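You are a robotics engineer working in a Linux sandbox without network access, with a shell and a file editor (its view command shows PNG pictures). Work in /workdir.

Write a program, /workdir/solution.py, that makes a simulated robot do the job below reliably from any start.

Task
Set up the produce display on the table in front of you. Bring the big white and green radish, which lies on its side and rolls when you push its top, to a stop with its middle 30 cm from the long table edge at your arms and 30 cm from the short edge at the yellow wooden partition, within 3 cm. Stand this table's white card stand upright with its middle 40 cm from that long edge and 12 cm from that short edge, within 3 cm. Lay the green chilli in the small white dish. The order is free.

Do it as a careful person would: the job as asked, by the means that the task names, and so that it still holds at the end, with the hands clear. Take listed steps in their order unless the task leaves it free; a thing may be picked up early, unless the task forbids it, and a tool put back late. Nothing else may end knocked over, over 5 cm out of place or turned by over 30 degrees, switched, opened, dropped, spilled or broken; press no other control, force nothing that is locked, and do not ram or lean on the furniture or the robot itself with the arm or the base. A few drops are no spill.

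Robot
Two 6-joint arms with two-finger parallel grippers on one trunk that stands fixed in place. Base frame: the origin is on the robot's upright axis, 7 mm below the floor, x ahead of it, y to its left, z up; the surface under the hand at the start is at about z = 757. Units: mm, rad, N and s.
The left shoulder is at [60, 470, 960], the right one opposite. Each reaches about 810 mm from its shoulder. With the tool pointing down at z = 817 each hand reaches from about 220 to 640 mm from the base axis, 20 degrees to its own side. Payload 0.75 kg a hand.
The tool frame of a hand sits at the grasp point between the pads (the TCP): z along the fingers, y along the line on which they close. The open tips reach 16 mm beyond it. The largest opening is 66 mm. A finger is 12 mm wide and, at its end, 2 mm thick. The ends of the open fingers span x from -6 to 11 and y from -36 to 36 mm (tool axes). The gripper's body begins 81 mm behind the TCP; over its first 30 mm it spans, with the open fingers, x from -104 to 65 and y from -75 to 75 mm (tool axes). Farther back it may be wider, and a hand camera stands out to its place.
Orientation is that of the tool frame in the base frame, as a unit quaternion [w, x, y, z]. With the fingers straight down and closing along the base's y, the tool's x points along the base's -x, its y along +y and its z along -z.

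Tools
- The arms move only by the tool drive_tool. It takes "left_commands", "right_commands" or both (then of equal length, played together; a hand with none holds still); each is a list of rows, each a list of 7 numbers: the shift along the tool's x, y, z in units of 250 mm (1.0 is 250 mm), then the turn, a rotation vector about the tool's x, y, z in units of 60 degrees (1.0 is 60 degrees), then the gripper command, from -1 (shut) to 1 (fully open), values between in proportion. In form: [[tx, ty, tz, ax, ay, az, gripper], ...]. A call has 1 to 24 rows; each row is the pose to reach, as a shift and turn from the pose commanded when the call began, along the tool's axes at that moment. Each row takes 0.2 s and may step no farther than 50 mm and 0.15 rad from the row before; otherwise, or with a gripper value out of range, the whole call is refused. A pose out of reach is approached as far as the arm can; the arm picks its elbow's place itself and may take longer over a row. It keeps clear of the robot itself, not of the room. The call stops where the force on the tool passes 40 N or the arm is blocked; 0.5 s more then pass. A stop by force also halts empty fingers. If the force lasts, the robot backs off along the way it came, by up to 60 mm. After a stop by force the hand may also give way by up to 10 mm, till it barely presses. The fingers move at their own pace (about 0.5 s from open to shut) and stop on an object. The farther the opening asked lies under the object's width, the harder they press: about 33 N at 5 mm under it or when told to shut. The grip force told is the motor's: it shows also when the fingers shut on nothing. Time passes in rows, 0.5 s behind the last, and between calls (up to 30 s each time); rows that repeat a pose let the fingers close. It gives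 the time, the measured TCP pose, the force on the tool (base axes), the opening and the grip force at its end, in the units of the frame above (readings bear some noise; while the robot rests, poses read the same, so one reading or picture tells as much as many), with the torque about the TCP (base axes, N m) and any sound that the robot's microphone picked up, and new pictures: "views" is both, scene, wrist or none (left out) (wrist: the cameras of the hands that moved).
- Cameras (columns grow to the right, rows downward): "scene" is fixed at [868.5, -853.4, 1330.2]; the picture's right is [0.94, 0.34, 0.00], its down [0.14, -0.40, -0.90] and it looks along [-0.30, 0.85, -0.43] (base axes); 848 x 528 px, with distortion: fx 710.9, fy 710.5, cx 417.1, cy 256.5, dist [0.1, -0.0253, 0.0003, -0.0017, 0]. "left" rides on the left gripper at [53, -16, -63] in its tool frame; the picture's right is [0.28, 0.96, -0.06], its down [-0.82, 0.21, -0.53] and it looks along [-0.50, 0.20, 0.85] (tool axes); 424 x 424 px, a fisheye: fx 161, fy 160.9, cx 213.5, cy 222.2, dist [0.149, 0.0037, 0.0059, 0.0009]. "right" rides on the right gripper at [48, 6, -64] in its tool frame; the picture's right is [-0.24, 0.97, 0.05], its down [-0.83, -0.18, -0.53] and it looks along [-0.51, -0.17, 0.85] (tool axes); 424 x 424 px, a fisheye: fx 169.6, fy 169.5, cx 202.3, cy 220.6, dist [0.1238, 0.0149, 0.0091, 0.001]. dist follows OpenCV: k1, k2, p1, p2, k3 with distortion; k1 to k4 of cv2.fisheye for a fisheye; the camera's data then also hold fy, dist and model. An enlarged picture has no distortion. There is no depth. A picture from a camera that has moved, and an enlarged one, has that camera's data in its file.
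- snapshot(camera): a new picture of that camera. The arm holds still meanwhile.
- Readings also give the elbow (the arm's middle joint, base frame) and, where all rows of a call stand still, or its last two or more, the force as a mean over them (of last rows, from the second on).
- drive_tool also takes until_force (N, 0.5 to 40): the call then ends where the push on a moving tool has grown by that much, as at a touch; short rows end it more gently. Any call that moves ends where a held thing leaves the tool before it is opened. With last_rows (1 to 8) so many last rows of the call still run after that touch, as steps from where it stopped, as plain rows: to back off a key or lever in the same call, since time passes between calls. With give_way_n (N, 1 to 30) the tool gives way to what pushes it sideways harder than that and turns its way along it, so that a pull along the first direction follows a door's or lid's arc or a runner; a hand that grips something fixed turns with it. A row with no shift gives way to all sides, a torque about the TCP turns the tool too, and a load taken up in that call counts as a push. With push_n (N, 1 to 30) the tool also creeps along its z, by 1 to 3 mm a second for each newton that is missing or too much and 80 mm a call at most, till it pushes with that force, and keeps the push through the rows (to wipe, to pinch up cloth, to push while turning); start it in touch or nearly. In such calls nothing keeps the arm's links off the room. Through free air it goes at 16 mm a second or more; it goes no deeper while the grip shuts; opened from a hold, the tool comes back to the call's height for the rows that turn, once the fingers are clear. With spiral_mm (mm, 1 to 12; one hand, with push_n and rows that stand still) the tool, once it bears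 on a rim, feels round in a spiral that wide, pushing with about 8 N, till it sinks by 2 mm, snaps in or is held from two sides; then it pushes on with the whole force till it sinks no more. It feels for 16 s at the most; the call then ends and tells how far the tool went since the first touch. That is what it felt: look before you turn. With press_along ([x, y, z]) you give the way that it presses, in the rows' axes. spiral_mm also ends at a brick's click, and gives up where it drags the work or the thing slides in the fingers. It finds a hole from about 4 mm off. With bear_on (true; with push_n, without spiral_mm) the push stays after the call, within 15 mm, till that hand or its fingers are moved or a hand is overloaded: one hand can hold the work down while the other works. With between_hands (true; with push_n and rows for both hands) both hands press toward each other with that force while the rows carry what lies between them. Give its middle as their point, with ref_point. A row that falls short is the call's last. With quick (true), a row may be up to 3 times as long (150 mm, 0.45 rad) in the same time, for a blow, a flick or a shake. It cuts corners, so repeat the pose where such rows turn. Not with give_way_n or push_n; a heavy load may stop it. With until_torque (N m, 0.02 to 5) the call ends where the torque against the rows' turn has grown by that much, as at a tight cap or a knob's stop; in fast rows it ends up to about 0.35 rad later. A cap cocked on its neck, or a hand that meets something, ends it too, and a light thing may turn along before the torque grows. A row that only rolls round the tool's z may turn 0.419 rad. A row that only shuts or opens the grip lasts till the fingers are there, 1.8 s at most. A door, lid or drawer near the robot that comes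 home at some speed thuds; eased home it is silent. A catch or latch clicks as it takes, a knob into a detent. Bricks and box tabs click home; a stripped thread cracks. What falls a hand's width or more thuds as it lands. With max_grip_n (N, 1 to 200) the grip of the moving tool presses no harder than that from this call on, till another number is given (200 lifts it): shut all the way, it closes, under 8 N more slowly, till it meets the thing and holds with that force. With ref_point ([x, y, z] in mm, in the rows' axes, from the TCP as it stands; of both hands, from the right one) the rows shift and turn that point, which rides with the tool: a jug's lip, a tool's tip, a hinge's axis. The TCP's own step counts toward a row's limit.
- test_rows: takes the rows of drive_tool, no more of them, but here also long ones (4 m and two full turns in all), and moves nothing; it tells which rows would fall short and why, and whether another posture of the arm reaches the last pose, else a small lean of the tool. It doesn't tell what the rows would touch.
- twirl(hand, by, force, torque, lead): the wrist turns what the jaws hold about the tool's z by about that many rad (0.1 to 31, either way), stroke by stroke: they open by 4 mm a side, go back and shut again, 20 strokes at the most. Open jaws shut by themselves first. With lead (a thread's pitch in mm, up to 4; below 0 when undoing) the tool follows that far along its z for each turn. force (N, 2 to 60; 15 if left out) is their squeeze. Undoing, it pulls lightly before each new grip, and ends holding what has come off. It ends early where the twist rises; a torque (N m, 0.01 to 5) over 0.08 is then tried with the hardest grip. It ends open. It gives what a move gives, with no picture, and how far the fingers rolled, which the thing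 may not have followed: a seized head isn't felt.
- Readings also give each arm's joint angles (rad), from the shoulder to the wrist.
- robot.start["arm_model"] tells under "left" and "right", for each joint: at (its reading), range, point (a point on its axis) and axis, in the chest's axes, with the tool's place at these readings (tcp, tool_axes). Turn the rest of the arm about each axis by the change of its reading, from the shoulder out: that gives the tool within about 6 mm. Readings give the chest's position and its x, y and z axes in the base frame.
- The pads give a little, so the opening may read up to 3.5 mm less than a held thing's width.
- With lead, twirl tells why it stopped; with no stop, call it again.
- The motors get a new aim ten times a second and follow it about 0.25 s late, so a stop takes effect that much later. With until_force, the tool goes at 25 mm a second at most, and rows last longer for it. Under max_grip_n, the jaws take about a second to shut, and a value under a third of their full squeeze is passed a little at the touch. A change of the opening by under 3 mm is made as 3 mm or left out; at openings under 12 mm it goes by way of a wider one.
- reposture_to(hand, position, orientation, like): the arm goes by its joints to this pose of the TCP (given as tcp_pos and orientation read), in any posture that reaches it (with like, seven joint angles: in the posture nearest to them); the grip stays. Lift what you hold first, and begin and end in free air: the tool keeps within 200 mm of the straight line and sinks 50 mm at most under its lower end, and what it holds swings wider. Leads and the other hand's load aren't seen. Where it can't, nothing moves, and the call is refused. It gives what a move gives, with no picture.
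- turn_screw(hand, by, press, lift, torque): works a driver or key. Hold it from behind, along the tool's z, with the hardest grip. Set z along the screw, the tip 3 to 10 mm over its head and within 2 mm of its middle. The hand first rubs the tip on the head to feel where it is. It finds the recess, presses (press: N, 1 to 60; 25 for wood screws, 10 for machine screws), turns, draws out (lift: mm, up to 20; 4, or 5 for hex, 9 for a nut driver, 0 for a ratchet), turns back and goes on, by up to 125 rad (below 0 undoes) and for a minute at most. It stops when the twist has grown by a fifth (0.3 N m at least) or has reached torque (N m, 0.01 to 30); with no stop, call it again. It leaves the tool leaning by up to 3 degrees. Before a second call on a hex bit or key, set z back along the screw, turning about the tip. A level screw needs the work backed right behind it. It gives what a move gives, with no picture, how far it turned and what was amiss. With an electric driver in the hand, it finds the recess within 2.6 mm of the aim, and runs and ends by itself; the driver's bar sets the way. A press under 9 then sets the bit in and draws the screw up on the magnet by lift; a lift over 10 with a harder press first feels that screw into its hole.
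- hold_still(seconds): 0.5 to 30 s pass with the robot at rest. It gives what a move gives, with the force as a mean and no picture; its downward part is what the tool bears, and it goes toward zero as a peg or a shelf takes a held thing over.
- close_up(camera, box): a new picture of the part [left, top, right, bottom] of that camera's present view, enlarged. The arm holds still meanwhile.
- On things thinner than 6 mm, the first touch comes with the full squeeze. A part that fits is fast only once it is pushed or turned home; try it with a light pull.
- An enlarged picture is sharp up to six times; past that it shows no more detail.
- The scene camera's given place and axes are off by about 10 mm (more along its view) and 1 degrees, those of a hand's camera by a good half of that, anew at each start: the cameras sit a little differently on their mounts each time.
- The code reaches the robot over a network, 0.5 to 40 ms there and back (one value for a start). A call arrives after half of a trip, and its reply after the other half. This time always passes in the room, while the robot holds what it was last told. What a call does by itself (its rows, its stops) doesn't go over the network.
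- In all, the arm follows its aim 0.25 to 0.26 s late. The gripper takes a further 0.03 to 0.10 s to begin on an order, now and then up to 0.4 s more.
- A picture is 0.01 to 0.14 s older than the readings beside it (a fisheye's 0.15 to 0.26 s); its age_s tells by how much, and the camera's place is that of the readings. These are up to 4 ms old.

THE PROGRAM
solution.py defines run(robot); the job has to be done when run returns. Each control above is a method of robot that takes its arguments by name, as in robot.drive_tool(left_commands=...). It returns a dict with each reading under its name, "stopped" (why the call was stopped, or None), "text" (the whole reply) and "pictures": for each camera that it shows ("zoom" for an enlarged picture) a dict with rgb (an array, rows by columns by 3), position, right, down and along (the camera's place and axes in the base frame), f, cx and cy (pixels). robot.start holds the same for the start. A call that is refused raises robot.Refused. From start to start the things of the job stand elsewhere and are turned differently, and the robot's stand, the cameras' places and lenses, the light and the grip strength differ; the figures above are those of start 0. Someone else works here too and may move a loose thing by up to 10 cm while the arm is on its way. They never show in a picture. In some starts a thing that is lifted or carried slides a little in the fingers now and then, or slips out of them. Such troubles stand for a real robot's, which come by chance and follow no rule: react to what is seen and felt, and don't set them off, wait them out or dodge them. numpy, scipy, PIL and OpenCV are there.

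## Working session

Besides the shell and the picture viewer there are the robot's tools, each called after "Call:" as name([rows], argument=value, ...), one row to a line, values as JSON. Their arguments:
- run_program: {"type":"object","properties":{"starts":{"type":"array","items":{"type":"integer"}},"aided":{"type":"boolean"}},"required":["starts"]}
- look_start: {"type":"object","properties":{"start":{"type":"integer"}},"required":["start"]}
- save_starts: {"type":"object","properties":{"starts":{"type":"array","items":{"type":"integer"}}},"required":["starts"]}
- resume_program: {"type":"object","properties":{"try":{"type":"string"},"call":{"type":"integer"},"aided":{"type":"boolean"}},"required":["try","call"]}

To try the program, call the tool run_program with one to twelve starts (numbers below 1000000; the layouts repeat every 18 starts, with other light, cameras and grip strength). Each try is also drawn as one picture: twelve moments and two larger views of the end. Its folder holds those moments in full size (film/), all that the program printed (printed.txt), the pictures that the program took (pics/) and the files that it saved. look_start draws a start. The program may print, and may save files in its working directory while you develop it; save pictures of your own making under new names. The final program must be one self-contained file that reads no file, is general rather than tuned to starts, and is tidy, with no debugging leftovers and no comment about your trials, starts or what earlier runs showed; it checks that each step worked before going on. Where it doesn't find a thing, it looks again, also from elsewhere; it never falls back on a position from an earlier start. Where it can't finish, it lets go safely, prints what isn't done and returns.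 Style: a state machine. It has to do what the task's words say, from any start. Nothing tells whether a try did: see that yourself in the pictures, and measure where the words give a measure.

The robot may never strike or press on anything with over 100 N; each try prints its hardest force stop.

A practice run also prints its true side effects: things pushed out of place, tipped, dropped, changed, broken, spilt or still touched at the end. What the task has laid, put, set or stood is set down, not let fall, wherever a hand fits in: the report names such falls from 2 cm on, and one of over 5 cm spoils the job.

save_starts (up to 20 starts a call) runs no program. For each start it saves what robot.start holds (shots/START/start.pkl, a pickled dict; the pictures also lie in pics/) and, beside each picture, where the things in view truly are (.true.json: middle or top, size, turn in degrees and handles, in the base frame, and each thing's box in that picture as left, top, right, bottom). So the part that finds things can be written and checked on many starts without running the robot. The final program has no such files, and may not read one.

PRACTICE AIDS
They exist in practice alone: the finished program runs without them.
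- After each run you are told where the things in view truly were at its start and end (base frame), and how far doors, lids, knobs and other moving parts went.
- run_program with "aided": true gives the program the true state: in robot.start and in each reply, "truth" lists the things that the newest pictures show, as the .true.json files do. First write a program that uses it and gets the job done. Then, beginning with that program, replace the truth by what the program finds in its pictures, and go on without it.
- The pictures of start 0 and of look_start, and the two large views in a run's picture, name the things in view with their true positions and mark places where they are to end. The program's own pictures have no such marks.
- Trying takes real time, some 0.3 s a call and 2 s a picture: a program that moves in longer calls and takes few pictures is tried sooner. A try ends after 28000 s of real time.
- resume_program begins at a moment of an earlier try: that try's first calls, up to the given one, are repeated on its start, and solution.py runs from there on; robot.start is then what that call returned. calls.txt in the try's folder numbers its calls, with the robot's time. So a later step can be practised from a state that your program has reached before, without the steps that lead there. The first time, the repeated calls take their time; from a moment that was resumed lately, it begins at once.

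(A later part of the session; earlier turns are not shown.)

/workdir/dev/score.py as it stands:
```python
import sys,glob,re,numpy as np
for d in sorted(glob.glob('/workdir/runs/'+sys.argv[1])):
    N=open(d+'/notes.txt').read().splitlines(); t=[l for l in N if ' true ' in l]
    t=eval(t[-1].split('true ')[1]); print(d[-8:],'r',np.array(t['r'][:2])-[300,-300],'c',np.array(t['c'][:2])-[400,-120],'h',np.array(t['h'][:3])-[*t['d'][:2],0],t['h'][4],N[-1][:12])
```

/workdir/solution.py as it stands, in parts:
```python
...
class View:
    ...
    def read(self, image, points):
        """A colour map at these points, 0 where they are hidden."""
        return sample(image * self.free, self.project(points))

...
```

```bash
cd /workdir && for s in 21 22 25; do echo == $s; grep -v "> check\|> search\|> choose\|{'ra" runs/013_start$s/notes.txt | cut -c1-170; done
```

```text
== 21
[9 16s] > calibrate
[31 61s]     true {'r': [194, -269, 43, 0, 0], 'c': [432, -145, 90, 6, 0], 'h': [280, -512, 6, 122, 0], 'd': [155, -136, 14, -70, 0]}
[31 61s]     radish right cost 21 yaw 0 pitch 0 roll 0 detour 0 [ 5. -0.] [ 300. -300.]
[31 61s] > straddle_radish
[49 91s] > slide_radish
[68 121s]     true {'r': [304, -295, 43, 0, 0], 'c': [432, -145, 90, 6, 0], 'h': [280, -512, 6, 122, 0], 'd': [155, -136, 14, -70, 0]}
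[68 121s]     card right cost 31 yaw 6 pitch 30 roll 0 detour 0 [0. 0.] [ 400. -120.]
[68 121s] FAULT stale card [ 31.7 -73.2]
[68 121s]     card right cost 31 yaw 6 pitch 30 roll 0 detour 0 [0. 0.] [ 400. -120.]
[68 121s] > take_card
[72 135s] Setback in take_card: the card isn't where it was
[72 135s] > let_go
[81 152s]     true {'r': [304, -295, 43, 0, 0], 'c': [432, -145, 90, 6, 0], 'h': [280, -512, 6, 122, 0], 'd': [155, -136, 14, -70, 0]}
[81 152s]     card right cost 31 yaw 6 pitch 30 roll 0 detour 0 [0. 0.] [ 400. -120.]
[81 152s] > take_card
[91 177s] > stand_card
[92 178s] FAULT drop card
[114 211s]     true {'r': [304, -295, 43, 0, 0], 'c': [396, -110, 90, 6, 0], 'h': [280, -512, 6, 122, 0], 'd': [155, -136, 14, -70, 0]}
[114 211s]     chilli right cost 32 yaw -56 pitch 0 roll 0 detour 80 [0. 0.] [ 150.2 -138.3]
[114 211s] FAULT stale dish [67.5 37.6]
[114 211s]     chilli right cost 42 yaw 123 pitch 0 roll 0 detour 130 [0. 0.] [ 217.7 -100.6]
[114 211s] > take_chilli
[137 248s] > carry_chilli
[137 248s] at 35.836710410865116
[146 267s] FAULT drop chilli
[149 272s] Setback in carry_chilli: the chilli slipped out
[149 272s] > let_go
[162 296s]     true {'r': [304, -295, 43, 0, 0], 'c': [396, -110, 90, 6, 0], 'h': [188, -134, 28, 145, 19], 'd': [158, -136, 14, -66, 0]}
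[162 296s]     chilli right cost 110 yaw -23 pitch 0 roll 0 detour 0 [-21.5   0.8] [ 152.4 -139.1]
[162 296s] > take_chilli
[174 321s] > carry_chilli
[175 323s] > lay_chilli
[181 330s]     true {'r': [304, -295, 43, 0, 0], 'c': [396, -110, 90, 6, 0], 'h': [161, -141, 25, 143, 14], 'd': [152, -136, 14, -63, 0]}
[191 349s]     true {'r': [304, -295, 43, 0, 0], 'c': [396, -110, 90, 6, 0], 'h': [161, -141, 25, 143, 14], 'd': [152, -136, 14, -63, 0]}
[191 349s]     card right cost 31 yaw 5 pitch 30 roll 0 detour 0 [0. 0.] [ 400. -120.]
[191 349s] > take_card
[204 376s] > stand_card
[227 408s]     true {'r': [304, -295, 43, 0, 0], 'c': [412, -111, 90, 5, 0], 'h': [161, -141, 25, 143, 14], 'd': [152, -136, 14, -63, 0]}
[229 417s] Done: the radish is 5 mm from its place.
[229 417s] Done: the card is 6 mm from its place.
[229 417s] Done: the chilli is 16 mm from its place.
[229 417s] cpu 54.357365878
== 22
[4 5s] > calibrate
[26 47s]     true {'r': [192, -321, 41, 0, 0], 'c': [409, -73, 93, 6, 0], 'h': [69, -484, 7, 121, 0], 'd': [144, -111, 14, 62, 0]}
[26 47s]     radish left cost 55 yaw 0 pitch 30 roll 0 detour 0 [ 5. -0.] [ 300. -300.]
[26 47s] > straddle_radish
[46 84s] > slide_radish
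[65 114s]     true {'r': [303, -296, 41, 0, 0], 'c': [409, -73, 93, 6, 0], 'h': [69, -484, 7, 121, 0], 'd': [144, -111, 14, 62, 0]}
[65 114s]     card left cost 31 yaw 6 pitch 30 roll 0 detour 0 [0. 0.] [ 400. -120.]
[65 114s] > take_card
[73 137s] > stand_card
[96 168s]     true {'r': [303, -296, 41, 0, 0], 'c': [411, -119, 93, 5, 0], 'h': [69, -484, 7, 121, 0], 'd': [144, -111, 14, 62, 0]}
[96 168s]     chilli left cost 46 yaw -58 pitch 28 roll 0 detour 0 [0. 0.] [ 135.4 -116. ]
[96 168s] > take_chilli
[116 202s] > carry_chilli
[116 202s] at 46.077787232091794
[124 218s] FAULT drop chilli
[127 222s] Setback in carry_chilli: the chilli slipped out
[127 222s] > let_go
[140 245s]     true {'r': [303, -296, 41, 0, 0], 'c': [411, -119, 93, 5, 0], 'h': [98, -179, 7, 145, 90], 'd': [144, -110, 14, 62, 0]}
[140 245s]     chilli left cost 60 yaw -35 pitch 0 roll 0 detour 0 [-5.8 -8.1] [ 135.4 -115.8]
[140 245s] > take_chilli
[169 284s] > carry_chilli
[171 287s] > lay_chilli
[177 294s]     true {'r': [303, -296, 41, 0, 0], 'c': [411, -119, 93, 5, 0], 'h': [154, -117, 26, 139, 93], 'd': [144, -111, 14, 62, 0]}
[187 312s]     true {'r': [303, -296, 41, 0, 0], 'c': [411, -119, 93, 5, 0], 'h': [154, -117, 26, 139, 93], 'd': [144, -111, 14, 62, 0]}
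[188 319s] Done: the radish is 5 mm from its place.
[188 319s] Done: the card is 5 mm from its place.
[188 319s] Done: the chilli is 16 mm from its place.
[188 319s] cpu 36.923060631
== 25
[4 5s] > calibrate
[25 46s]     true {'r': [219, -417, 46, 6, 0], 'c': [520, -88, 93, 19, 0], 'h': [149, -518, 6, 37, 0], 'd': [163, -108, 14, -60, 0]}
[25 46s]     radish right cost 62 yaw 6 pitch 30 roll 6 detour 0 [ 5.4 -2.9] [ 300. -300.]
[25 46s] > straddle_radish
[41 75s] > slide_radish
[62 109s]     true {'r': [309, -295, 46, 8, 0], 'c': [520, -88, 93, 19, 0], 'h': [149, -518, 6, 37, 0], 'd': [163, -108, 14, -60, 0]}
[62 109s]     card left cost 27 yaw 18 pitch 30 roll 0 detour 0 [0. 0.] [ 400. -120.]
[62 109s] FAULT stale card [-37.3 -27.9]
[62 109s]     card left cost 27 yaw 18 pitch 30 roll 0 detour 0 [0. 0.] [ 400. -120.]
[62 109s] > take_card
[64 116s] Setback in take_card: the card isn't where it was
[64 116s] > let_go
[73 133s]     true {'r': [309, -295, 46, 8, 0], 'c': [520, -88, 93, 19, 0], 'h': [149, -518, 6, 37, 0], 'd': [163, -108, 14, -60, 0]}
[73 133s]     card left cost 27 yaw 18 pitch 30 roll 0 detour 0 [0. 0.] [ 400. -120.]
[73 133s] > take_card
[82 158s] > stand_card
[83 159s] FAULT drop card
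[108 194s]     true {'r': [309, -295, 46, 8, 0], 'c': [434, -108, 93, 18, 0], 'h': [149, -518, 6, 37, 0], 'd': [163, -108, 14, -60, 0]}
[108 194s]     card left cost 27 yaw 17 pitch 30 roll 0 detour 0 [0. 0.] [ 400. -120.]
[108 194s] > take_card
[116 217s] > stand_card
[137 246s]     true {'r': [309, -295, 46, 8, 0], 'c': [410, -117, 93, 17, 0], 'h': [149, -518, 6, 37, 0], 'd': [163, -108, 14, -60, 0]}
[137 246s]     chilli right cost 30 yaw 38 pitch 0 roll 0 detour 0 [0. 0.] [ 143.  -342.5]
[137 246s] FAULT stale chilli [-25.5  37.5]
[137 246s]     chilli right cost 30 yaw 38 pitch 0 roll 0 detour 0 [0. 0.] [ 143.  -342.5]
[137 246s] > take_chilli
[140 258s] Setback in take_chilli: the chilli isn't where it was
[140 258s] > let_go
[153 281s]     true {'r': [309, -295, 46, 8, 0], 'c': [410, -117, 93, 17, 0], 'h': [149, -518, 6, 37, 0], 'd': [163, -108, 14, -60, 0]}
[153 281s]     chilli right cost 30 yaw 38 pitch 0 roll 0 detour 0 [0. 0.] [ 143.1 -342.7]
[153 281s] > take_chilli
[177 315s] > carry_chilli
[182 324s] > pass_chilli
[198 351s]     true {'r': [309, -295, 46, 8, 0], 'c': [410, -117, 93, 17, 0], 'h': [158, -332, 6, -5, 0], 'd': [163, -108, 14, -60, 0]}
[198 351s]     chilli left cost 17 yaw -3 pitch 0 roll 0 detour 0 [0. 0.] [ 151.2 -114.6]
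[198 351s] FAULT stale dish [51.7 76.3]
[198 351s]     chilli left cost 18 yaw 176 pitch 0 roll 0 detour 0 [0. 0.] [203.  -38.3]
[198 351s] > take_chilli
[228 391s] > carry_chilli
[228 391s] at 58.66108926289658
[234 402s] FAULT drop chilli
[237 407s] Setback in carry_chilli: the chilli slipped out
[237 407s] > let_go
[251 433s]     true {'r': [309, -295, 46, 8, 0], 'c': [410, -117, 93, 17, 0], 'h': [232, -78, 21, -12, 24], 'd': [163, -108, 14, -61, 0]}
[251 433s]     chilli left cost 64 yaw -18 pitch 0 roll 0 detour 0 [3.2 9.5] [ 151.2 -115.1]
[251 433s] > take_chilli
[274 468s] > carry_chilli
[276 471s] > lay_chilli
[282 479s]     true {'r': [309, -295, 46, 8, 0], 'c': [410, -117, 93, 17, 0], 'h': [171, -113, 26, -8, 90], 'd': [157, -110, 14, -61, 0]}
[292 496s]     true {'r': [309, -295, 46, 8, 0], 'c': [410, -117, 93, 17, 0], 'h': [171, -113, 26, -8, 90], 'd': [157, -110, 14, -61, 0]}
[293 504s] Done: the radish is 2 mm from its place.
[293 504s] Done: the card is 2 mm from its place.
[293 504s] Done: the chilli is 10 mm from its place.
[293 504s] cpu 65.081316448
```

```bash
cd /workdir && (cat src/*.py dev/hook.py dev/fault.py; echo "SEED,P_STALE,P_BLIND,P_DROP=0,0.5,0.0,0.6") > solution.py && python -c "import ast;ast.parse(open('solution.py').read())" && echo ok
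```

```text
ok
```

Call:
run_program(starts=[18,26,27,34,19,24,28,30], aided=true)

```text
start 18: the program ran to its end; ended at 410 s after 245 calls; force stops 0; side effects: none; picture: runs/014_start18/film.png
truly, at the start (base frame, mm): radish middle [486.0, 0.0, 797.0], turned 0.0 degrees; table two inner end top [653.0, 70.0, 757.0], turned -180.0 degrees; card stand middle [701.0, 283.0, 849.0], turned 6.0 degrees; green chilli middle [334.0, -313.0, 763.0], turned -4.0 degrees; side dish middle [360.0, 193.0, 770.0], turned 143.0 degrees
truly, at the end (base frame, mm): radish middle [558.0, 37.0, 797.0], turned 0.0 degrees; table two inner end top [653.0, 70.0, 757.0], turned -180.0 degrees; card stand middle [659.0, 219.0, 849.0], turned 6.0 degrees; green chilli middle [374.0, 194.0, 782.0], turned -4.0 degrees; side dish middle [360.0, 193.0, 770.0], turned 143.0 degrees
Setback in take_card: the card isn't where it was
Setback in carry_chilli: the chilli slipped out
Done: the radish is 3 mm from its place.
Done: the card is 2 mm from its place.
Done: the chilli is 12 mm from its place.

start 26: the program ran to its end; ended at 454 s after 269 calls; force stops 0; side effects: none; picture: runs/014_start26/film.png
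truly, at the start (base frame, mm): radish middle [469.0, -60.0, 794.0], turned 13.0 degrees; table two inner end top [659.0, 120.0, 753.0], turned 179.0 degrees; card stand middle [730.0, 257.0, 839.0], turned 5.0 degrees; green chilli middle [409.0, -220.0, 759.0], turned -132.0 degrees; side dish middle [334.0, 225.0, 766.0], turned 110.0 degrees
truly, at the end (base frame, mm): radish middle [560.0, 91.0, 794.0], turned 16.0 degrees; table two inner end top [659.0, 120.0, 753.0], turned 179.0 degrees; card stand middle [679.0, 270.0, 839.0], turned 3.0 degrees; green chilli middle [347.0, 226.0, 777.0], turned 173.0 degrees; side dish middle [334.0, 225.0, 766.0], turned 110.0 degrees
Setback in straddle_radish: the radish isn't where it was
Setback in take_card: the card isn't where it was
Setback in carry_chilli: the chilli slipped out
Done: the radish is 6 mm from its place.
Done: the card is 10 mm from its place.
Done: the chilli is 18 mm from its place.

start 27: the program ran to its end; ended at 421 s after 250 calls; force stops 0; side effects: none; picture: runs/014_start27/film.png
truly, at the start (base frame, mm): radish middle [413.0, -21.0, 797.0], turned 14.0 degrees; table two inner end top [676.0, 139.0, 750.0], turned -175.0 degrees; card stand middle [628.0, 353.0, 839.0], turned 15.0 degrees; green chilli middle [402.0, -247.0, 756.0], turned 19.0 degrees; side dish middle [333.0, 205.0, 764.0], turned -62.0 degrees
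truly, at the end (base frame, mm): radish middle [583.0, 96.0, 797.0], turned 17.0 degrees; table two inner end top [676.0, 139.0, 750.0], turned -175.0 degrees; card stand middle [667.0, 287.0, 839.0], turned 14.0 degrees; green chilli middle [344.0, 205.0, 775.0], turned -10.0 degrees; side dish middle [333.0, 205.0, 764.0], turned -62.0 degrees
Setback in take_card: the card isn't where it was
Setback in carry_chilli: the chilli slipped out
Done: the radish is 4 mm from its place.
Done: the card is 4 mm from its place.
Done: the chilli is 11 mm from its place.

start 34: the program ran to its end; ended at 420 s after 248 calls; force stops 0; side effects: none; picture: runs/014_start34/film.png
truly, at the start (base frame, mm): radish middle [383.0, -11.0, 789.0], turned 2.0 degrees; table two inner end top [640.0, 94.0, 746.0], turned 178.0 degrees; card stand middle [759.0, 297.0, 836.0], turned 17.0 degrees; green chilli middle [325.0, -255.0, 753.0], turned -87.0 degrees; side dish middle [346.0, 137.0, 760.0], turned -36.0 degrees
truly, at the end (base frame, mm): radish middle [541.0, 68.0, 789.0], turned 1.0 degrees; table two inner end top [640.0, 94.0, 746.0], turned 178.0 degrees; card stand middle [656.0, 244.0, 836.0], turned 13.0 degrees; green chilli middle [354.0, 143.0, 771.0], turned -145.0 degrees; side dish middle [346.0, 137.0, 760.0], turned -36.0 degrees
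Setback in straddle_radish: the radish isn't where it was
Setback in carry_chilli: the chilli slipped out
Done: the radish is 7 mm from its place.
Done: the card is 2 mm from its place.
Done: the chilli is 16 mm from its place.

start 19: the program ran to its end; ended at 393 s after 241 calls; force stops 0; side effects: none; picture: runs/014_start19/film.png
truly, at the start (base frame, mm): radish middle [422.0, 65.0, 787.0], turned 7.0 degrees; table two inner end top [677.0, 111.0, 746.0], turned -177.0 degrees; card stand middle [687.0, 321.0, 839.0], turned 9.0 degrees; green chilli middle [417.0, -266.0, 752.0], turned 62.0 degrees; side dish middle [348.0, 199.0, 760.0], turned 151.0 degrees; laminated card middle [581.0, 680.0, 746.0], turned -2.0 degrees
truly, at the end (base frame, mm): radish middle [582.0, 77.0, 787.0], turned 6.0 degrees; table two inner end top [677.0, 111.0, 746.0], turned -177.0 degrees; card stand middle [680.0, 262.0, 839.0], turned 8.0 degrees; green chilli middle [359.0, 198.0, 772.0], turned -1.0 degrees; side dish middle [348.0, 199.0, 760.0], turned 151.0 degrees
Setback in carry_chilli: the chilli slipped out
Done: the radish is 5 mm from its place.
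Done: the card is 4 mm from its place.
Done: the chilli is 10 mm from its place.

start 24: the program ran to its end; ended at 362 s after 223 calls; force stops 0; side effects: none; picture: runs/014_start24/film.png
truly, at the start (base frame, mm): radish middle [425.0, -3.0, 794.0], turned 2.0 degrees; table two inner end top [653.0, 122.0, 748.0], turned -178.0 degrees; card stand middle [701.0, 298.0, 839.0], turned 8.0 degrees; green chilli middle [327.0, -219.0, 754.0], turned -148.0 degrees; side dish middle [321.0, 226.0, 762.0], turned 73.0 degrees
truly, at the end (base frame, mm): radish middle [556.0, 88.0, 794.0], turned 1.0 degrees; table two inner end top [653.0, 122.0, 748.0], turned -178.0 degrees; card stand middle [658.0, 269.0, 839.0], turned 7.0 degrees; green chilli middle [338.0, 224.0, 773.0], turned -180.0 degrees; side dish middle [328.0, 225.0, 762.0], turned 74.0 degrees
Setback in take_chilli: the chilli isn't where it was
Done: the radish is 6 mm from its place.
Done: the card is 3 mm from its place.
Done: the chilli is 13 mm from its place.

start 28: the program ran to its end; ended at 315 s after 193 calls; force stops 0; side effects: none; picture: runs/014_start28/film.png
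truly, at the start (base frame, mm): radish middle [452.0, 30.0, 787.0], turned 2.0 degrees; table two inner end top [622.0, 138.0, 745.0], turned -178.0 degrees; card stand middle [594.0, 320.0, 834.0], turned 8.0 degrees; green chilli middle [416.0, -161.0, 751.0], turned -46.0 degrees; side dish middle [313.0, 184.0, 759.0], turned -161.0 degrees
truly, at the end (base frame, mm): radish middle [531.0, 103.0, 787.0], turned 2.0 degrees; table two inner end top [622.0, 138.0, 745.0], turned -178.0 degrees; card stand middle [615.0, 285.0, 834.0], turned 6.0 degrees; green chilli middle [409.0, 186.0, 772.0], turned -68.0 degrees; side dish middle [405.0, 196.0, 759.0], turned -159.0 degrees
Setback in carry_chilli: the chilli slipped out
Done: the radish is 1 mm from its place.
Done: the card is 10 mm from its place.
Done: the chilli is 11 mm from its place.

start 30: the program ran to its end; ended at 511 s after 319 calls; force stops 0; side effects: none; picture: runs/014_start30/film.png
truly, at the start (base frame, mm): radish middle [375.0, 84.0, 789.0], turned 23.0 degrees; table two inner end top [618.0, 153.0, 747.0], turned -173.0 degrees; card stand middle [681.0, 305.0, 840.0], turned 13.0 degrees; green chilli middle [343.0, -137.0, 753.0], turned -163.0 degrees; side dish middle [336.0, 292.0, 761.0], turned -155.0 degrees; laminated card middle [481.0, 713.0, 747.0], turned 1.0 degrees
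truly, at the end (base frame, mm): radish middle [527.0, 111.0, 789.0], turned 22.0 degrees; table two inner end top [618.0, 153.0, 747.0], turned -173.0 degrees; card stand middle [605.0, 303.0, 840.0], turned 9.0 degrees; green chilli middle [348.0, 290.0, 772.0], turned -179.0 degrees; side dish middle [336.0, 292.0, 761.0], turned -155.0 degrees
Setback in straddle_radish: the radish isn't where it was
Setback in take_card: the card isn't where it was
Setback in lay_chilli: the dish or the held chilli doesn't show
Done: the radish is 2 mm from its place.
Done: the card is 2 mm from its place.
Done: the chilli is 13 mm from its place.
```

```bash
cd /workdir && python dev/score.py '014*'; sed -n '/> carry_chilli/,/> check/p' runs/014_start28/trace.txt | cut -c1-210 | head -30; echo; grep -v "> check\|> search\|> choose" runs/014_start30/notes.txt | cut -c1-170 | tail -32
```

```text
_start18 r [5 2] c [6 4] h [14  1 25] 14 [245 410s] c
_start19 r [3 6] c [11  6] h [11 -1 26] 14 [241 393s] c
_start24 r [2 4] c [10  2] h [10 -1 25] 14 [223 362s] c
_start26 r [2 4] c [17  5] h [13  2 24] 14 [269 454s] c
_start27 r [4 0] c [4 3] h [11 -1 25] 14 [250 421s] c
_start28 r [8 3] c [-2  2] h [  4 -11  27] 90 [193 315s] c
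_start30 r [5 4] c [5 5] h [12 -3 25] 14 [319 511s] c
_start34 r [2 6] c [11  5] h [ 7  6 25] 14 [248 420s] c
[129 205s] > carry_chilli
[129 205s] at 56.44465542509968
130 r move/_follow [ 170.9 -524.    47.4] cmd [ 7  7 15] Fz -8.9 w 14.1 err [ 0.  -4.4  1.9] h[175, -520, 44, -57, 5]
131 r move/_follow [ 163.  -474.8   45.5] cmd [ 1  2 -5] Fz 4.7 w 14.1 err [ 0.2  1.9 -0. ] h[168, -471, 42, -63, 5]
132 r move/_follow [ 155.2 -433.9   46.2] cmd [ 0  2 -5] Fz 4.4 w 14.1 err [ 0.5 -0.2  0.7] h[160, -430, 43, -68, 5]
133 r move/_follow [ 148.3 -390.4   45.8] cmd [-2  2 -6] Fz 3.0 w 14.1 err [1.5 0.3 0.3] h[154, -386, 43, -74, 6]
134 r move/_follow [ 137.1 -346.9   44.7] cmd [-1  1 -5] Fz 4.5 w 14.1 err [-1.6  1.  -0.8] h[142, -343, 42, -80, 6]
135 r move/_follow [ 132.6 -318.1   45.2] cmd [ 0  2 -5] Fz 3.6 w 14.1 err [-0.4 -0.7 -0.3] h[138, -314, 42, -91, 5]
[135 217s] FAULT drop chilli
136 r move/_follow [ 133.9 -317.3   45.7] cmd [-2  2 -5] Fz 5.3 w 23.2 err [0.9 0.1 0.2] h[146, -316, 7, -70, 90] d[154, -202, 14, -161, 0]
137 r carry2/grip [ 133.2 -316.1   46.3] cmd [-1  1 -6] Fz 3.0 w 0.0 d[185, -199, 14, -161, 0]
138 r move/_follow [ 121.3 -262.6   44.1] cmd [-1  2 -4] Fz 3.4 w 0.0 err [-1.4 -0.7 -1.4]
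[138 223s] Setback in carry_chilli: the chilli slipped out
[138 223s] > let_go
139 r let_go/ease [ 121.1 -262.9   43.9] cmd [0 0 0] Fz 0.8 w 0.0
140 r let_go/grip [ 120.7 -262.4   43.8] cmd [1 0 0] Fz -0.9 w 43.3
141 r move/_follow [ 121.8 -261.7  104.6] cmd [ 2  5 29] Fz -9.4 w 43.3 err [1.1 0.8 0.8]
[141 229s] > check
[172 277s] > carry_chilli
173 l move/_follow [ 153.  -282.3   43.7] cmd [ 3 -2 13] Fz -4.9 w 12.2 err [ 0.4 -2.4  4.6] h[161, -285, 48, -70, 90]
174 l move/_follow [ 166.3 -242.8   38.3] cmd [ 2 -2 13] Fz -6.0 w 12.2 err [ 0.3 -0.3 -0.9] h[175, -245, 43, -70, 90]
175 l move/_follow [ 179.7 -206.4   40.5] cmd [ 2  0 11] Fz -5.4 w 12.2 err [ 0.3 -1.5  1.3] h[188, -210, 45, -70, 90]
[175 282s] > lay_chilli
176 l look/picture [ 179.7 -206.4   40.5] cmd [ 2  0 11] Fz -5.8 w 12.2
177 l move/_follow [ 182.1 -207.4   34.4] cmd [ 1 -1 -2] Fz 4.0 w 12.2 err [1.9 0.4 0.2] h[190, -210, 38, -70, 90]
178 l look/picture [ 182.2 -207.4   34.3] cmd [ 1 -1 -2] Fz 3.2 w 12.2
179 l move/_follow [ 180.8 -207.1   26.7] cmd [-4  2 -7] Fz 6.1 w 12.2 err [-0.   0.7  1.5] h[189, -210, 31, -70, 90] d[185, -199, 15, -161, 2]
180 l lay_chill/grip [ 180.4 -207.3   26.5] cmd [-3  2 -7] Fz -0.2 w 33.8 h[189, -210, 27, -70, 90] d[185, -199, 14, -161, 0]
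181 l move/_follow [ 179.5 -207.6   72.9] cmd [ 4 -3 14] Fz -7.1 w 33.8 err [-0.9 -0.3  1.4]
[181 290s]     {'ra': [299, -301, -1, 104], 'di': [179, -204, 0, 103], 'ca': [390, -122, 4, 100], 'ch': [183, -210, -69, 100]}

[160 291s]     {'ra': [299, -300, 15, 103], 'di': [129, -100, -2, 100], 'ca': [398, -120, 3, 102], 'ch': [90, -524, 11, 100]}
[160 291s]     true {'r': [305, -296, 42, 15, 0], 'c': [405, -115, 93, 2, 0], 'h': [92, -519, 6, -170, 0], 'd': [137, -93, 14, -162, 0]}
[160 291s]     chilli right cost 28 yaw 11 pitch 0 roll 0 detour 0 [0. 0.] [  87.3 -386.3]
[160 291s] > take_chilli
[185 322s] > carry_chilli
[189 330s] > pass_chilli
[206 357s]     {'ra': [299, -300, 15, 103], 'di': [129, -100, 1, 100], 'ca': [398, -120, 3, 102], 'ch': [95, -386, -6, 100]}
[206 357s]     true {'r': [305, -296, 42, 15, 0], 'c': [405, -115, 93, 2, 0], 'h': [96, -382, 6, 172, 0], 'd': [137, -93, 14, -162, 0]}
[206 357s]     chilli left cost 16 yaw -6 pitch 0 roll 0 detour 0 [0. 0.] [129.1 -99.7]
[206 357s] FAULT stale dish [-18.9 -81.8]
[206 357s]     chilli left cost 18 yaw -6 pitch 0 roll 0 detour 0 [0. 0.] [ 110.2 -181.5]
[206 357s] > take_chilli
[238 395s] > carry_chilli
[243 404s] > lay_chilli
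[244 405s]     {'ra': [299, -300, 15, 103], 'di': [110, -181, 1, 100], 'ca': [398, -120, 3, 102], 'ch': [95, -386, -6, 100]}
[244 405s]     true {'r': [305, -296, 42, 15, 0], 'c': [405, -115, 93, 2, 0], 'h': [114, -177, 44, 172, 1], 'd': [137, -93, 14, -162, 0]}
[244 405s] Setback in lay_chilli: the dish or the held chilli doesn't show
[244 405s] > let_go
[271 438s]     {'ra': [298, -300, 15, 103], 'di': [129, -100, 1, 100], 'ca': [398, -119, 3, 102], 'ch': [111, -187, -7, 100]}
[271 438s]     true {'r': [305, -296, 42, 15, 0], 'c': [405, -115, 93, 2, 0], 'h': [116, -178, 6, 172, 0], 'd': [137, -93, 14, -162, 0]}
[271 438s]     chilli left cost 33 yaw -7 pitch 0 roll 0 detour 0 [0. 0.] [129.1 -99.7]
[271 438s] > take_chilli
[299 475s] > carry_chilli
[301 479s] > lay_chilli
[307 486s]     {'ra': [298, -300, 15, 103], 'di': [132, -101, -1, 98], 'ca': [398, -119, 3, 102], 'ch': [139, -101, -8, 100]}
[307 486s]     true {'r': [305, -296, 42, 15, 0], 'c': [405, -115, 93, 2, 0], 'h': [149, -96, 25, -186, 14], 'd': [137, -93, 14, -162, 0]}
[317 503s]     {'ra': [298, -300, 14, 103], 'di': [129, -100, 7, 101], 'ca': [398, -119, 3, 102], 'ch': [141, -104, -2, 100]}
[317 503s]     true {'r': [305, -296, 42, 15, 0], 'c': [405, -115, 93, 2, 0], 'h': [149, -96, 25, -186, 14], 'd': [137, -93, 14, -162, 0]}
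[319 511s] Done: the radish is 2 mm from its place.
[319 511s] Done: the card is 2 mm from its place.
[319 511s] Done: the chilli is 13 mm from its place.
[319 511s] cpu 53.20019307
```

```bash
cd /workdir && (cat src/*.py dev/hook.py dev/fault.py; echo "SEED,P_STALE,P_BLIND,P_DROP=1,0.0,0.9,0.0") > solution.py && python -c "import ast;ast.parse(open('solution.py').read())" && echo ok
```

```text
ok
```

Call:
run_program(starts=[12,29,31,32,33,35,20,21], aided=true)

```text
start 12: the program ran to its end; ended at 486 s after 294 calls; force stops 0; side effects: none; picture: runs/015_start12/film.png
truly, at the start (base frame, mm): radish middle [375.0, 84.0, 789.0], turned 23.0 degrees; table two inner end top [618.0, 153.0, 747.0], turned -173.0 degrees; card stand middle [681.0, 305.0, 840.0], turned 13.0 degrees; green chilli middle [343.0, -137.0, 753.0], turned -163.0 degrees; side dish middle [336.0, 292.0, 761.0], turned -155.0 degrees
truly, at the end (base frame, mm): radish middle [528.0, 114.0, 789.0], turned 23.0 degrees; table two inner end top [618.0, 153.0, 747.0], turned -173.0 degrees; card stand middle [606.0, 301.0, 840.0], turned 10.0 degrees; green chilli middle [347.0, 290.0, 772.0], turned 178.0 degrees; side dish middle [336.0, 292.0, 761.0], turned -155.0 degrees
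Setback in take_chilli: the fingers didn't get the chilli
Done: the radish is 4 mm from its place.
Done: the card is 2 mm from its place.
Done: the chilli is 18 mm from its place.

start 29: the program ran to its end; ended at 430 s after 255 calls; force stops 0; side effects: none; picture: runs/015_start29/film.png
truly, at the start (base frame, mm): radish middle [365.0, -58.0, 798.0], turned 7.0 degrees; table two inner end top [636.0, 75.0, 753.0], turned 177.0 degrees; card stand middle [698.0, 243.0, 842.0], turned 3.0 degrees; green chilli middle [484.0, -171.0, 759.0], turned 156.0 degrees; side dish middle [343.0, 124.0, 767.0], turned 136.0 degrees; laminated card middle [594.0, 650.0, 753.0], turned -8.0 degrees
truly, at the end (base frame, mm): radish middle [539.0, 56.0, 798.0], turned 6.0 degrees; table two inner end top [636.0, 75.0, 753.0], turned 177.0 degrees; card stand middle [652.0, 224.0, 842.0], turned 2.0 degrees; green chilli middle [351.0, 133.0, 779.0], turned -121.0 degrees; side dish middle [343.0, 125.0, 767.0], turned 136.0 degrees
Setback in take_card: the fingers didn't get the card
Setback in take_chilli: the fingers didn't get the chilli
Done: the radish is 8 mm from its place.
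Done: the card is 1 mm from its place.
Done: the chilli is 16 mm from its place.

start 31: the program ran to its end; ended at 378 s after 234 calls; force stops 0; side effects: none; picture: runs/015_start31/film.png
truly, at the start (base frame, mm): radish middle [364.0, 3.0, 799.0], turned -6.0 degrees; table two inner end top [599.0, -3.0, 756.0], turned 174.0 degrees; card stand middle [620.0, 104.0, 849.0], turned 0.0 degrees; green chilli middle [278.0, -143.0, 763.0], turned 115.0 degrees; side dish middle [323.0, 127.0, 771.0], turned 131.0 degrees
truly, at the end (base frame, mm): radish middle [499.0, -30.0, 799.0], turned -5.0 degrees; table two inner end top [599.0, -3.0, 756.0], turned 174.0 degrees; card stand middle [620.0, 144.0, 849.0], turned -2.0 degrees; green chilli middle [287.0, 151.0, 783.0], turned 94.0 degrees; side dish middle [286.0, 161.0, 771.0], turned 133.0 degrees
Setback in take_chilli: the fingers didn't get the chilli
Done: the radish is 6 mm from its place.
Done: the card is 2 mm from its place.
Done: the chilli is 17 mm from its place.

start 32: the program ran to its end; ended at 482 s after 284 calls; force stops 0; side effects: none; picture: runs/015_start32/film.png
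truly, at the start (base frame, mm): radish middle [375.0, 43.0, 782.0], turned 4.0 degrees; table two inner end top [567.0, 82.0, 741.0], turned -176.0 degrees; card stand middle [568.0, 198.0, 828.0], turned 10.0 degrees; green chilli middle [433.0, -149.0, 748.0], turned 118.0 degrees; side dish middle [311.0, 224.0, 755.0], turned 160.0 degrees
truly, at the end (base frame, mm): radish middle [477.0, 43.0, 782.0], turned 5.0 degrees; table two inner end top [567.0, 82.0, 741.0], turned -176.0 degrees; card stand middle [569.0, 230.0, 828.0], turned 8.0 degrees; green chilli middle [323.0, 223.0, 767.0], turned 175.0 degrees; side dish middle [311.0, 224.0, 755.0], turned 160.0 degrees; laminated card middle [456.0, 648.0, 741.0], turned -1.0 degrees
Setback in straddle_radish: the fingers aren't astride the radish
Setback in take_card: stopped in row 2 (left hand): the held thing left the tool; the commanded pose is now the measured one
Setback in take_chilli: the fingers didn't get the chilli
Done: the radish is 1 mm from its place.
Done: the card is 3 mm from its place.
Done: the chilli is 19 mm from its place.

start 33: the program ran to its end; ended at 401 s after 232 calls; force stops 0; side effects: none; picture: runs/015_start33/film.png
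truly, at the start (base frame, mm): radish middle [424.0, -46.0, 789.0], turned -3.0 degrees; table two inner end top [581.0, 33.0, 743.0], turned 177.0 degrees; card stand middle [601.0, 228.0, 833.0], turned 3.0 degrees; green chilli middle [336.0, -184.0, 749.0], turned 147.0 degrees; side dish middle [312.0, 117.0, 756.0], turned -98.0 degrees
truly, at the end (base frame, mm): radish middle [488.0, 9.0, 789.0], turned -2.0 degrees; table two inner end top [581.0, 33.0, 743.0], turned 177.0 degrees; card stand middle [596.0, 180.0, 833.0], turned 3.0 degrees; green chilli middle [320.0, 126.0, 767.0], turned -137.0 degrees; side dish middle [312.0, 117.0, 756.0], turned -98.0 degrees; laminated card middle [537.0, 607.0, 743.0], turned -8.0 degrees
Setback in straddle_radish: the fingers aren't astride the radish
Setback in take_chilli: the fingers didn't get the chilli
Done: the radish is 6 mm from its place.
Done: the card is 1 mm from its place.
Done: the chilli is 17 mm from its place.

start 35: the program ran to its end; ended at 450 s after 278 calls; force stops 0; side effects: none; picture: runs/015_start35/film.png
truly, at the start (base frame, mm): radish middle [388.0, 203.0, 800.0], turned -19.0 degrees; table two inner end top [693.0, 168.0, 757.0], turned 173.0 degrees; card stand middle [747.0, 314.0, 847.0], turned -1.0 degrees; green chilli middle [399.0, -105.0, 763.0], turned 22.0 degrees; side dish middle [403.0, 397.0, 771.0], turned -98.0 degrees
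truly, at the end (base frame, mm): radish middle [598.0, 150.0, 800.0], turned -21.0 degrees; table two inner end top [693.0, 168.0, 757.0], turned 173.0 degrees; card stand middle [718.0, 314.0, 847.0], turned -1.0 degrees; green chilli middle [415.0, 396.0, 782.0], turned 2.0 degrees; side dish middle [403.0, 397.0, 771.0], turned -97.0 degrees
Setback in take_chilli: the fingers didn't get the chilli
Done: the radish is 3 mm from its place.
Done: the card is 2 mm from its place.
Done: the chilli is 8 mm from its place.

start 20: the program ran to its end; ended at 653 s after 413 calls; force stops 0; side effects: none; picture: runs/015_start20/film.png
truly, at the start (base frame, mm): radish middle [399.0, 29.0, 793.0], turned -4.0 degrees; table two inner end top [595.0, 175.0, 752.0], turned -175.0 degrees; card stand middle [683.0, 330.0, 844.0], turned 2.0 degrees; green chilli middle [373.0, -209.0, 758.0], turned -62.0 degrees; side dish middle [319.0, 241.0, 765.0], turned -49.0 degrees
truly, at the end (base frame, mm): radish middle [497.0, 129.0, 787.0], turned -2.0 degrees; table two inner end top [595.0, 175.0, 752.0], turned -175.0 degrees; card stand middle [585.0, 324.0, 844.0], turned 0.0 degrees; green chilli middle [306.0, 243.0, 776.0], turned -1.0 degrees; side dish middle [319.0, 241.0, 765.0], turned -49.0 degrees
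Setback in take_chilli: the fingers didn't get the chilli
Done: the radish is 12 mm from its place.
Done: the card is 3 mm from its place.
Done: the chilli is 19 mm from its place.

start 21: the program ran to its end; ended at 379 s after 213 calls; force stops 0; side effects: none; picture: runs/015_start21/film.png
truly, at the start (base frame, mm): radish middle [421.0, -346.0, 801.0], turned -42.0 degrees; table two inner end top [577.0, -481.0, 758.0], turned 138.0 degrees; card stand middle [681.0, -413.0, 848.0], turned -36.0 degrees; green chilli middle [323.0, -584.0, 764.0], turned 80.0 degrees; side dish middle [481.0, -221.0, 772.0], turned -112.0 degrees
truly, at the end (base frame, mm): radish middle [486.0, -438.0, 801.0], turned -42.0 degrees; table two inner end top [577.0, -481.0, 758.0], turned 138.0 degrees; card stand middle [687.0, -372.0, 848.0], turned -35.0 degrees; green chilli middle [478.0, -231.0, 783.0], turned 74.0 degrees; side dish middle [481.0, -221.0, 772.0], turned -111.0 degrees
Setback in take_chilli: the fingers didn't get the chilli
Done: the radish is 7 mm from its place.
Done: the card is 5 mm from its place.
Done: the chilli is 14 mm from its place.
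```

```bash
cd /workdir && python dev/score.py '015*'; for s in 20 31; do echo == $s; grep -v "> check\|> search\|> choose" runs/015_start$s/notes.txt | cut -c1-150; done
```

```text
_start12 r [6 7] c [6 3] h [11 -3 25] 14 [294 486s] c
_start20 r [-2 -2] c [3 4] h [-13   3  24] 14 [413 653s] c
_start21 r [4 6] c [ 9 10] h [ 4 -9 25] 14 [213 379s] c
_start29 r [ 4 11] c [8 5] h [ 7  8 26] 14 [255 430s] c
_start31 r [ 3 -2] c [6 3] h [ 2 -9 27] 14 [234 378s] c
_start32 r [7 2] c [12  2] h [11 -2 26] 14 [284 482s] c
_start33 r [8 6] c [7 3] h [ 7  9 24] 14 [232 401s] c
_start35 r [8 6] c [7 3] h [12  0 25] 14 [278 450s] c
== 20
[6 8s] > calibrate
[27 50s]     {'ra': [185, -396, -10, 103], 'di': [125, -178, 7, 101], 'ca': [496, -125, -3, 103], 'ch': [136, -625, 112, 100]}
[27 50s]     true {'r': [192, -393, 41, -9, 0], 'c': [501, -118, 92, -3, 0], 'h': [145, -628, 6, -67, 0], 'd': [131, -175, 13, -54, 0]}
[27 50s]     radish left cost 27 yaw -9 pitch 0 roll 0 detour 0 [ 4.9 -0.9] [ 300. -300.]
[27 50s] > straddle_radish
[34 76s] FAULT blind radish [-38.6 -13.8]
[41 83s] > slide_radish
[64 117s]     {'ra': [290, -311, -1, 100], 'di': [125, -178, -6, 101], 'ca': [497, -126, -3, 103], 'ch': [136, -624, -67, 100]}
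[64 117s]     true {'r': [298, -307, 35, 0, 62], 'c': [501, -118, 92, -3, 0], 'h': [145, -628, 6, -67, 0], 'd': [131, -175, 13, -54, 0]}
[64 117s]     radish left cost 27 yaw 0 pitch 0 roll 0 detour 0 [ 5.  -0.1] [ 300. -300.]
[64 117s] > straddle_radish
[84 145s] > slide_radish
[98 167s]     {'ra': [290, -312, -2, 100], 'di': [125, -178, -5, 101], 'ca': [497, -126, -3, 103], 'ch': [136, -624, -67, 100]}
[98 167s]     true {'r': [299, -308, 35, -1, 62], 'c': [501, -118, 92, -3, 0], 'h': [145, -628, 6, -67, 0], 'd': [131, -175, 13, -54, 0]}
[98 167s]     radish left cost 27 yaw -2 pitch 0 roll 0 detour 0 [ 5.  -0.2] [ 300. -300.]
[98 167s] > straddle_radish
[119 196s] > slide_radish
[133 218s]     {'ra': [291, -311, -4, 100], 'di': [125, -178, -11, 101], 'ca': [497, -126, -3, 103], 'ch': [136, -623, -67, 100]}
[133 218s]     true {'r': [300, -306, 35, -3, 62], 'c': [501, -118, 92, -3, 0], 'h': [145, -628, 6, -67, 0], 'd': [131, -175, 13, -54, 0]}
[133 218s]     radish left cost 27 yaw -4 pitch 0 roll 0 detour 0 [ 5.  -0.4] [ 300. -300.]
[133 218s] > straddle_radish
[152 246s] > slide_radish
[166 268s]     {'ra': [290, -307, -7, 100], 'di': [125, -178, -1, 101], 'ca': [497, -125, -3, 103], 'ch': [136, -624, -67, 100]}
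[166 268s]     true {'r': [299, -304, 35, -6, 62], 'c': [501, -118, 92, -3, 0], 'h': [145, -628, 6, -67, 0], 'd': [131, -175, 13, -54, 0]}
[166 268s]     radish left cost 27 yaw -6 pitch 0 roll 0 detour 0 [ 5.  -0.6] [ 300. -300.]
[166 268s] > straddle_radish
[188 298s] > slide_radish
[202 320s]     {'ra': [290, -306, -8, 100], 'di': [125, -178, -6, 101], 'ca': [497, -126, -3, 103], 'ch': [135, -623, -67, 100]}
[202 320s]     true {'r': [298, -302, 35, -7, 62], 'c': [501, -118, 92, -3, 0], 'h': [145, -628, 6, -67, 0], 'd': [131, -175, 13, -54, 0]}
[202 320s]     card left cost 27 yaw -3 pitch 30 roll 0 detour 0 [0. 0.] [ 400. -120.]
[202 320s] > take_card
[208 336s] FAULT blind card [-32.6 -40.3]
[211 343s] > stand_card
[235 376s]     {'ra': [290, -306, -8, 100], 'di': [125, -178, -4, 101], 'ca': [434, -122, -4, 103], 'ch': [136, -624, -67, 100]}
[235 376s]     true {'r': [298, -302, 35, -7, 62], 'c': [438, -116, 92, -4, 0], 'h': [145, -628, 6, -67, 0], 'd': [131, -175, 13, -54, 0]}
[235 376s]     card left cost 27 yaw -3 pitch 30 roll 0 detour 0 [0. 0.] [ 400. -120.]
[235 376s] > take_card
[245 399s] > stand_card
[265 427s]     {'ra': [289, -306, -8, 100], 'di': [125, -178, 1, 101], 'ca': [399, -122, -5, 103], 'ch': [136, -624, -67, 100]}
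[265 427s]     true {'r': [298, -302, 35, -7, 62], 'c': [403, -116, 92, -5, 0], 'h': [145, -628, 6, -67, 0], 'd': [131, -175, 13, -54, 0]}
[265 427s]     chilli right cost 32 yaw -67 pitch 0 roll 0 detour 0 [0. 0.] [ 101.8 -415.4]
[265 427s] > take_chilli
[271 443s] FAULT blind chilli [-25.  -54.3]
[290 462s] Setback in take_chilli: the fingers didn't get the chilli
[290 462s] > let_go
[304 489s]     {'ra': [290, -305, -8, 100], 'di': [125, -178, 8, 101], 'ca': [399, -122, -5, 102], 'ch': [136, -624, -67, 100]}
[304 489s]     true {'r': [298, -302, 35, -7, 62], 'c': [403, -116, 92, -5, 0], 'h': [145, -628, 6, -67, 0], 'd': [131, -175, 13, -54, 0]}
[304 489s]     chilli right cost 32 yaw -67 pitch 0 roll 0 detour 0 [0. 0.] [ 101.7 -415.4]
[304 489s] > take_chilli
[330 525s] > carry_chilli
[337 537s] > pass_chilli
[356 566s]     {'ra': [290, -306, -8, 100], 'di': [125, -178, 5, 101], 'ca': [399, -122, -5, 103], 'ch': [100, -406, -5, 100]}
[356 566s]     true {'r': [298, -302, 35, -7, 62], 'c': [403, -116, 92, -5, 0], 'h': [112, -407, 6, -5, 0], 'd': [131, -175, 13, -54, 0]}
[356 566s]     chilli left cost 17 yaw 174 pitch 0 roll 0 detour 0 [0. 0.] [ 125.2 -177.8]
[356 566s] > take_chilli
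[388 605s] > carry_chilli
[394 615s] > lay_chilli
[400 622s]     {'ra': [290, -306, -8, 100], 'di': [129, -178, 6, 99], 'ca': [399, -122, -5, 103], 'ch': [120, -178, -186, 100]}
[400 622s]     true {'r': [298, -302, 35, -7, 62], 'c': [403, -116, 92, -5, 0], 'h': [118, -172, 24, -6, 14], 'd': [131, -175, 13, -54, 0]}
[411 644s]     {'ra': [290, -306, -8, 100], 'di': [125, -178, 1, 101], 'ca': [398, -122, -5, 102], 'ch': [106, -173, -7, 100]}
[411 644s]     true {'r': [298, -302, 35, -7, 62], 'c': [403, -116, 92, -5, 0], 'h': [118, -172, 24, -6, 14], 'd': [131, -175, 13, -54, 0]}
[413 653s] Done: the radish is 12 mm from its place.
[413 653s] Done: the card is 3 mm from its place.
[413 653s] Done: the chilli is 19 mm from its place.
[413 653s] cpu 73.156162342
== 31
[4 5s] > calibrate
[24 46s]     {'ra': [159, -287, 0, 105], 'di': [106, -168, -6, 108], 'ca': [404, -161, 6, 103], 'ch': [91, -443, -59, 100]}
[24 46s]     true {'r': [166, -284, 43, 0, 0], 'c': [410, -156, 93, 6, 0], 'h': [95, -438, 7, 121, 0], 'd': [112, -165, 15, 137, 0]}
[24 46s]     radish right cost 51 yaw 179 pitch -20 roll -6 detour 0 [ 5.  -3.1] [ 300. -300.]
[24 46s] > straddle_radish
[44 80s] > slide_radish
[66 117s]     {'ra': [297, -305, 0, 104], 'di': [66, -138, 2, 108], 'ca': [404, -161, 6, 103], 'ch': [90, -444, -59, 100]}
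[66 117s]     true {'r': [303, -302, 43, 1, 0], 'c': [410, -156, 93, 6, 0], 'h': [95, -438, 7, 121, 0], 'd': [72, -134, 15, 137, 0]}
[66 117s]     card left cost 35 yaw 6 pitch 40 roll 0 detour 0 [0. 0.] [ 400. -120.]
[66 117s] > take_card
[70 126s] FAULT blind card [-41.3 -18. ]
[74 134s] > stand_card
[95 165s]     {'ra': [297, -305, 0, 104], 'di': [66, -138, -2, 108], 'ca': [441, -114, 5, 103], 'ch': [91, -444, -58, 100]}
[95 165s]     true {'r': [303, -302, 43, 1, 0], 'c': [447, -109, 93, 5, 0], 'h': [95, -438, 7, 121, 0], 'd': [72, -134, 15, 137, 0]}
[95 165s]     card left cost 35 yaw 4 pitch 40 roll 0 detour 0 [0. 0.] [ 400. -120.]
[95 165s] > take_card
[103 188s] > stand_card
[124 219s]     {'ra': [297, -305, 0, 104], 'di': [66, -138, -1, 108], 'ca': [399, -122, 3, 103], 'ch': [90, -444, -59, 100]}
[124 219s]     true {'r': [303, -302, 43, 1, 0], 'c': [406, -117, 93, 4, 0], 'h': [95, -438, 7, 121, 0], 'd': [72, -134, 15, 137, 0]}
[124 219s]     chilli left cost 32 yaw -58 pitch 20 roll 0 detour 0 [0. 0.] [  66.3 -138. ]
[124 219s] > take_chilli
[131 237s] FAULT blind chilli [51.1 44. ]
[160 264s] Setback in take_chilli: the fingers didn't get the chilli
[160 264s] > let_go
[173 286s]     {'ra': [297, -306, 0, 104], 'di': [66, -138, -3, 108], 'ca': [400, -122, 3, 103], 'ch': [91, -444, -59, 100]}
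[173 286s]     true {'r': [303, -302, 43, 1, 0], 'c': [406, -117, 93, 4, 0], 'h': [95, -438, 7, 121, 0], 'd': [72, -134, 15, 137, 0]}
[173 286s]     chilli left cost 47 yaw -58 pitch 28 roll 0 detour 0 [0. 0.] [  66.1 -138.1]
[173 286s] > take_chilli
[210 332s] > carry_chilli
[217 346s] > lay_chilli
[223 353s]     {'ra': [297, -306, 0, 104], 'di': [69, -138, -4, 103], 'ca': [400, -122, 3, 103], 'ch': [68, -143, -80, 100]}
[223 353s]     true {'r': [303, -302, 43, 1, 0], 'c': [406, -117, 93, 4, 0], 'h': [74, -144, 27, 100, 14], 'd': [72, -135, 15, 139, 0]}
[233 371s]     {'ra': [297, -305, 0, 104], 'di': [66, -139, -1, 107], 'ca': [399, -122, 3, 103], 'ch': [68, -156, 101, 100]}
[233 371s]     true {'r': [303, -302, 43, 1, 0], 'c': [406, -117, 93, 4, 0], 'h': [74, -144, 27, 100, 14], 'd': [72, -135, 15, 139, 0]}
[234 378s] Done: the radish is 6 mm from its place.
[234 378s] Done: the card is 2 mm from its place.
[234 378s] Done: the chilli is 17 mm from its place.
[234 378s] cpu 43.605418512
```

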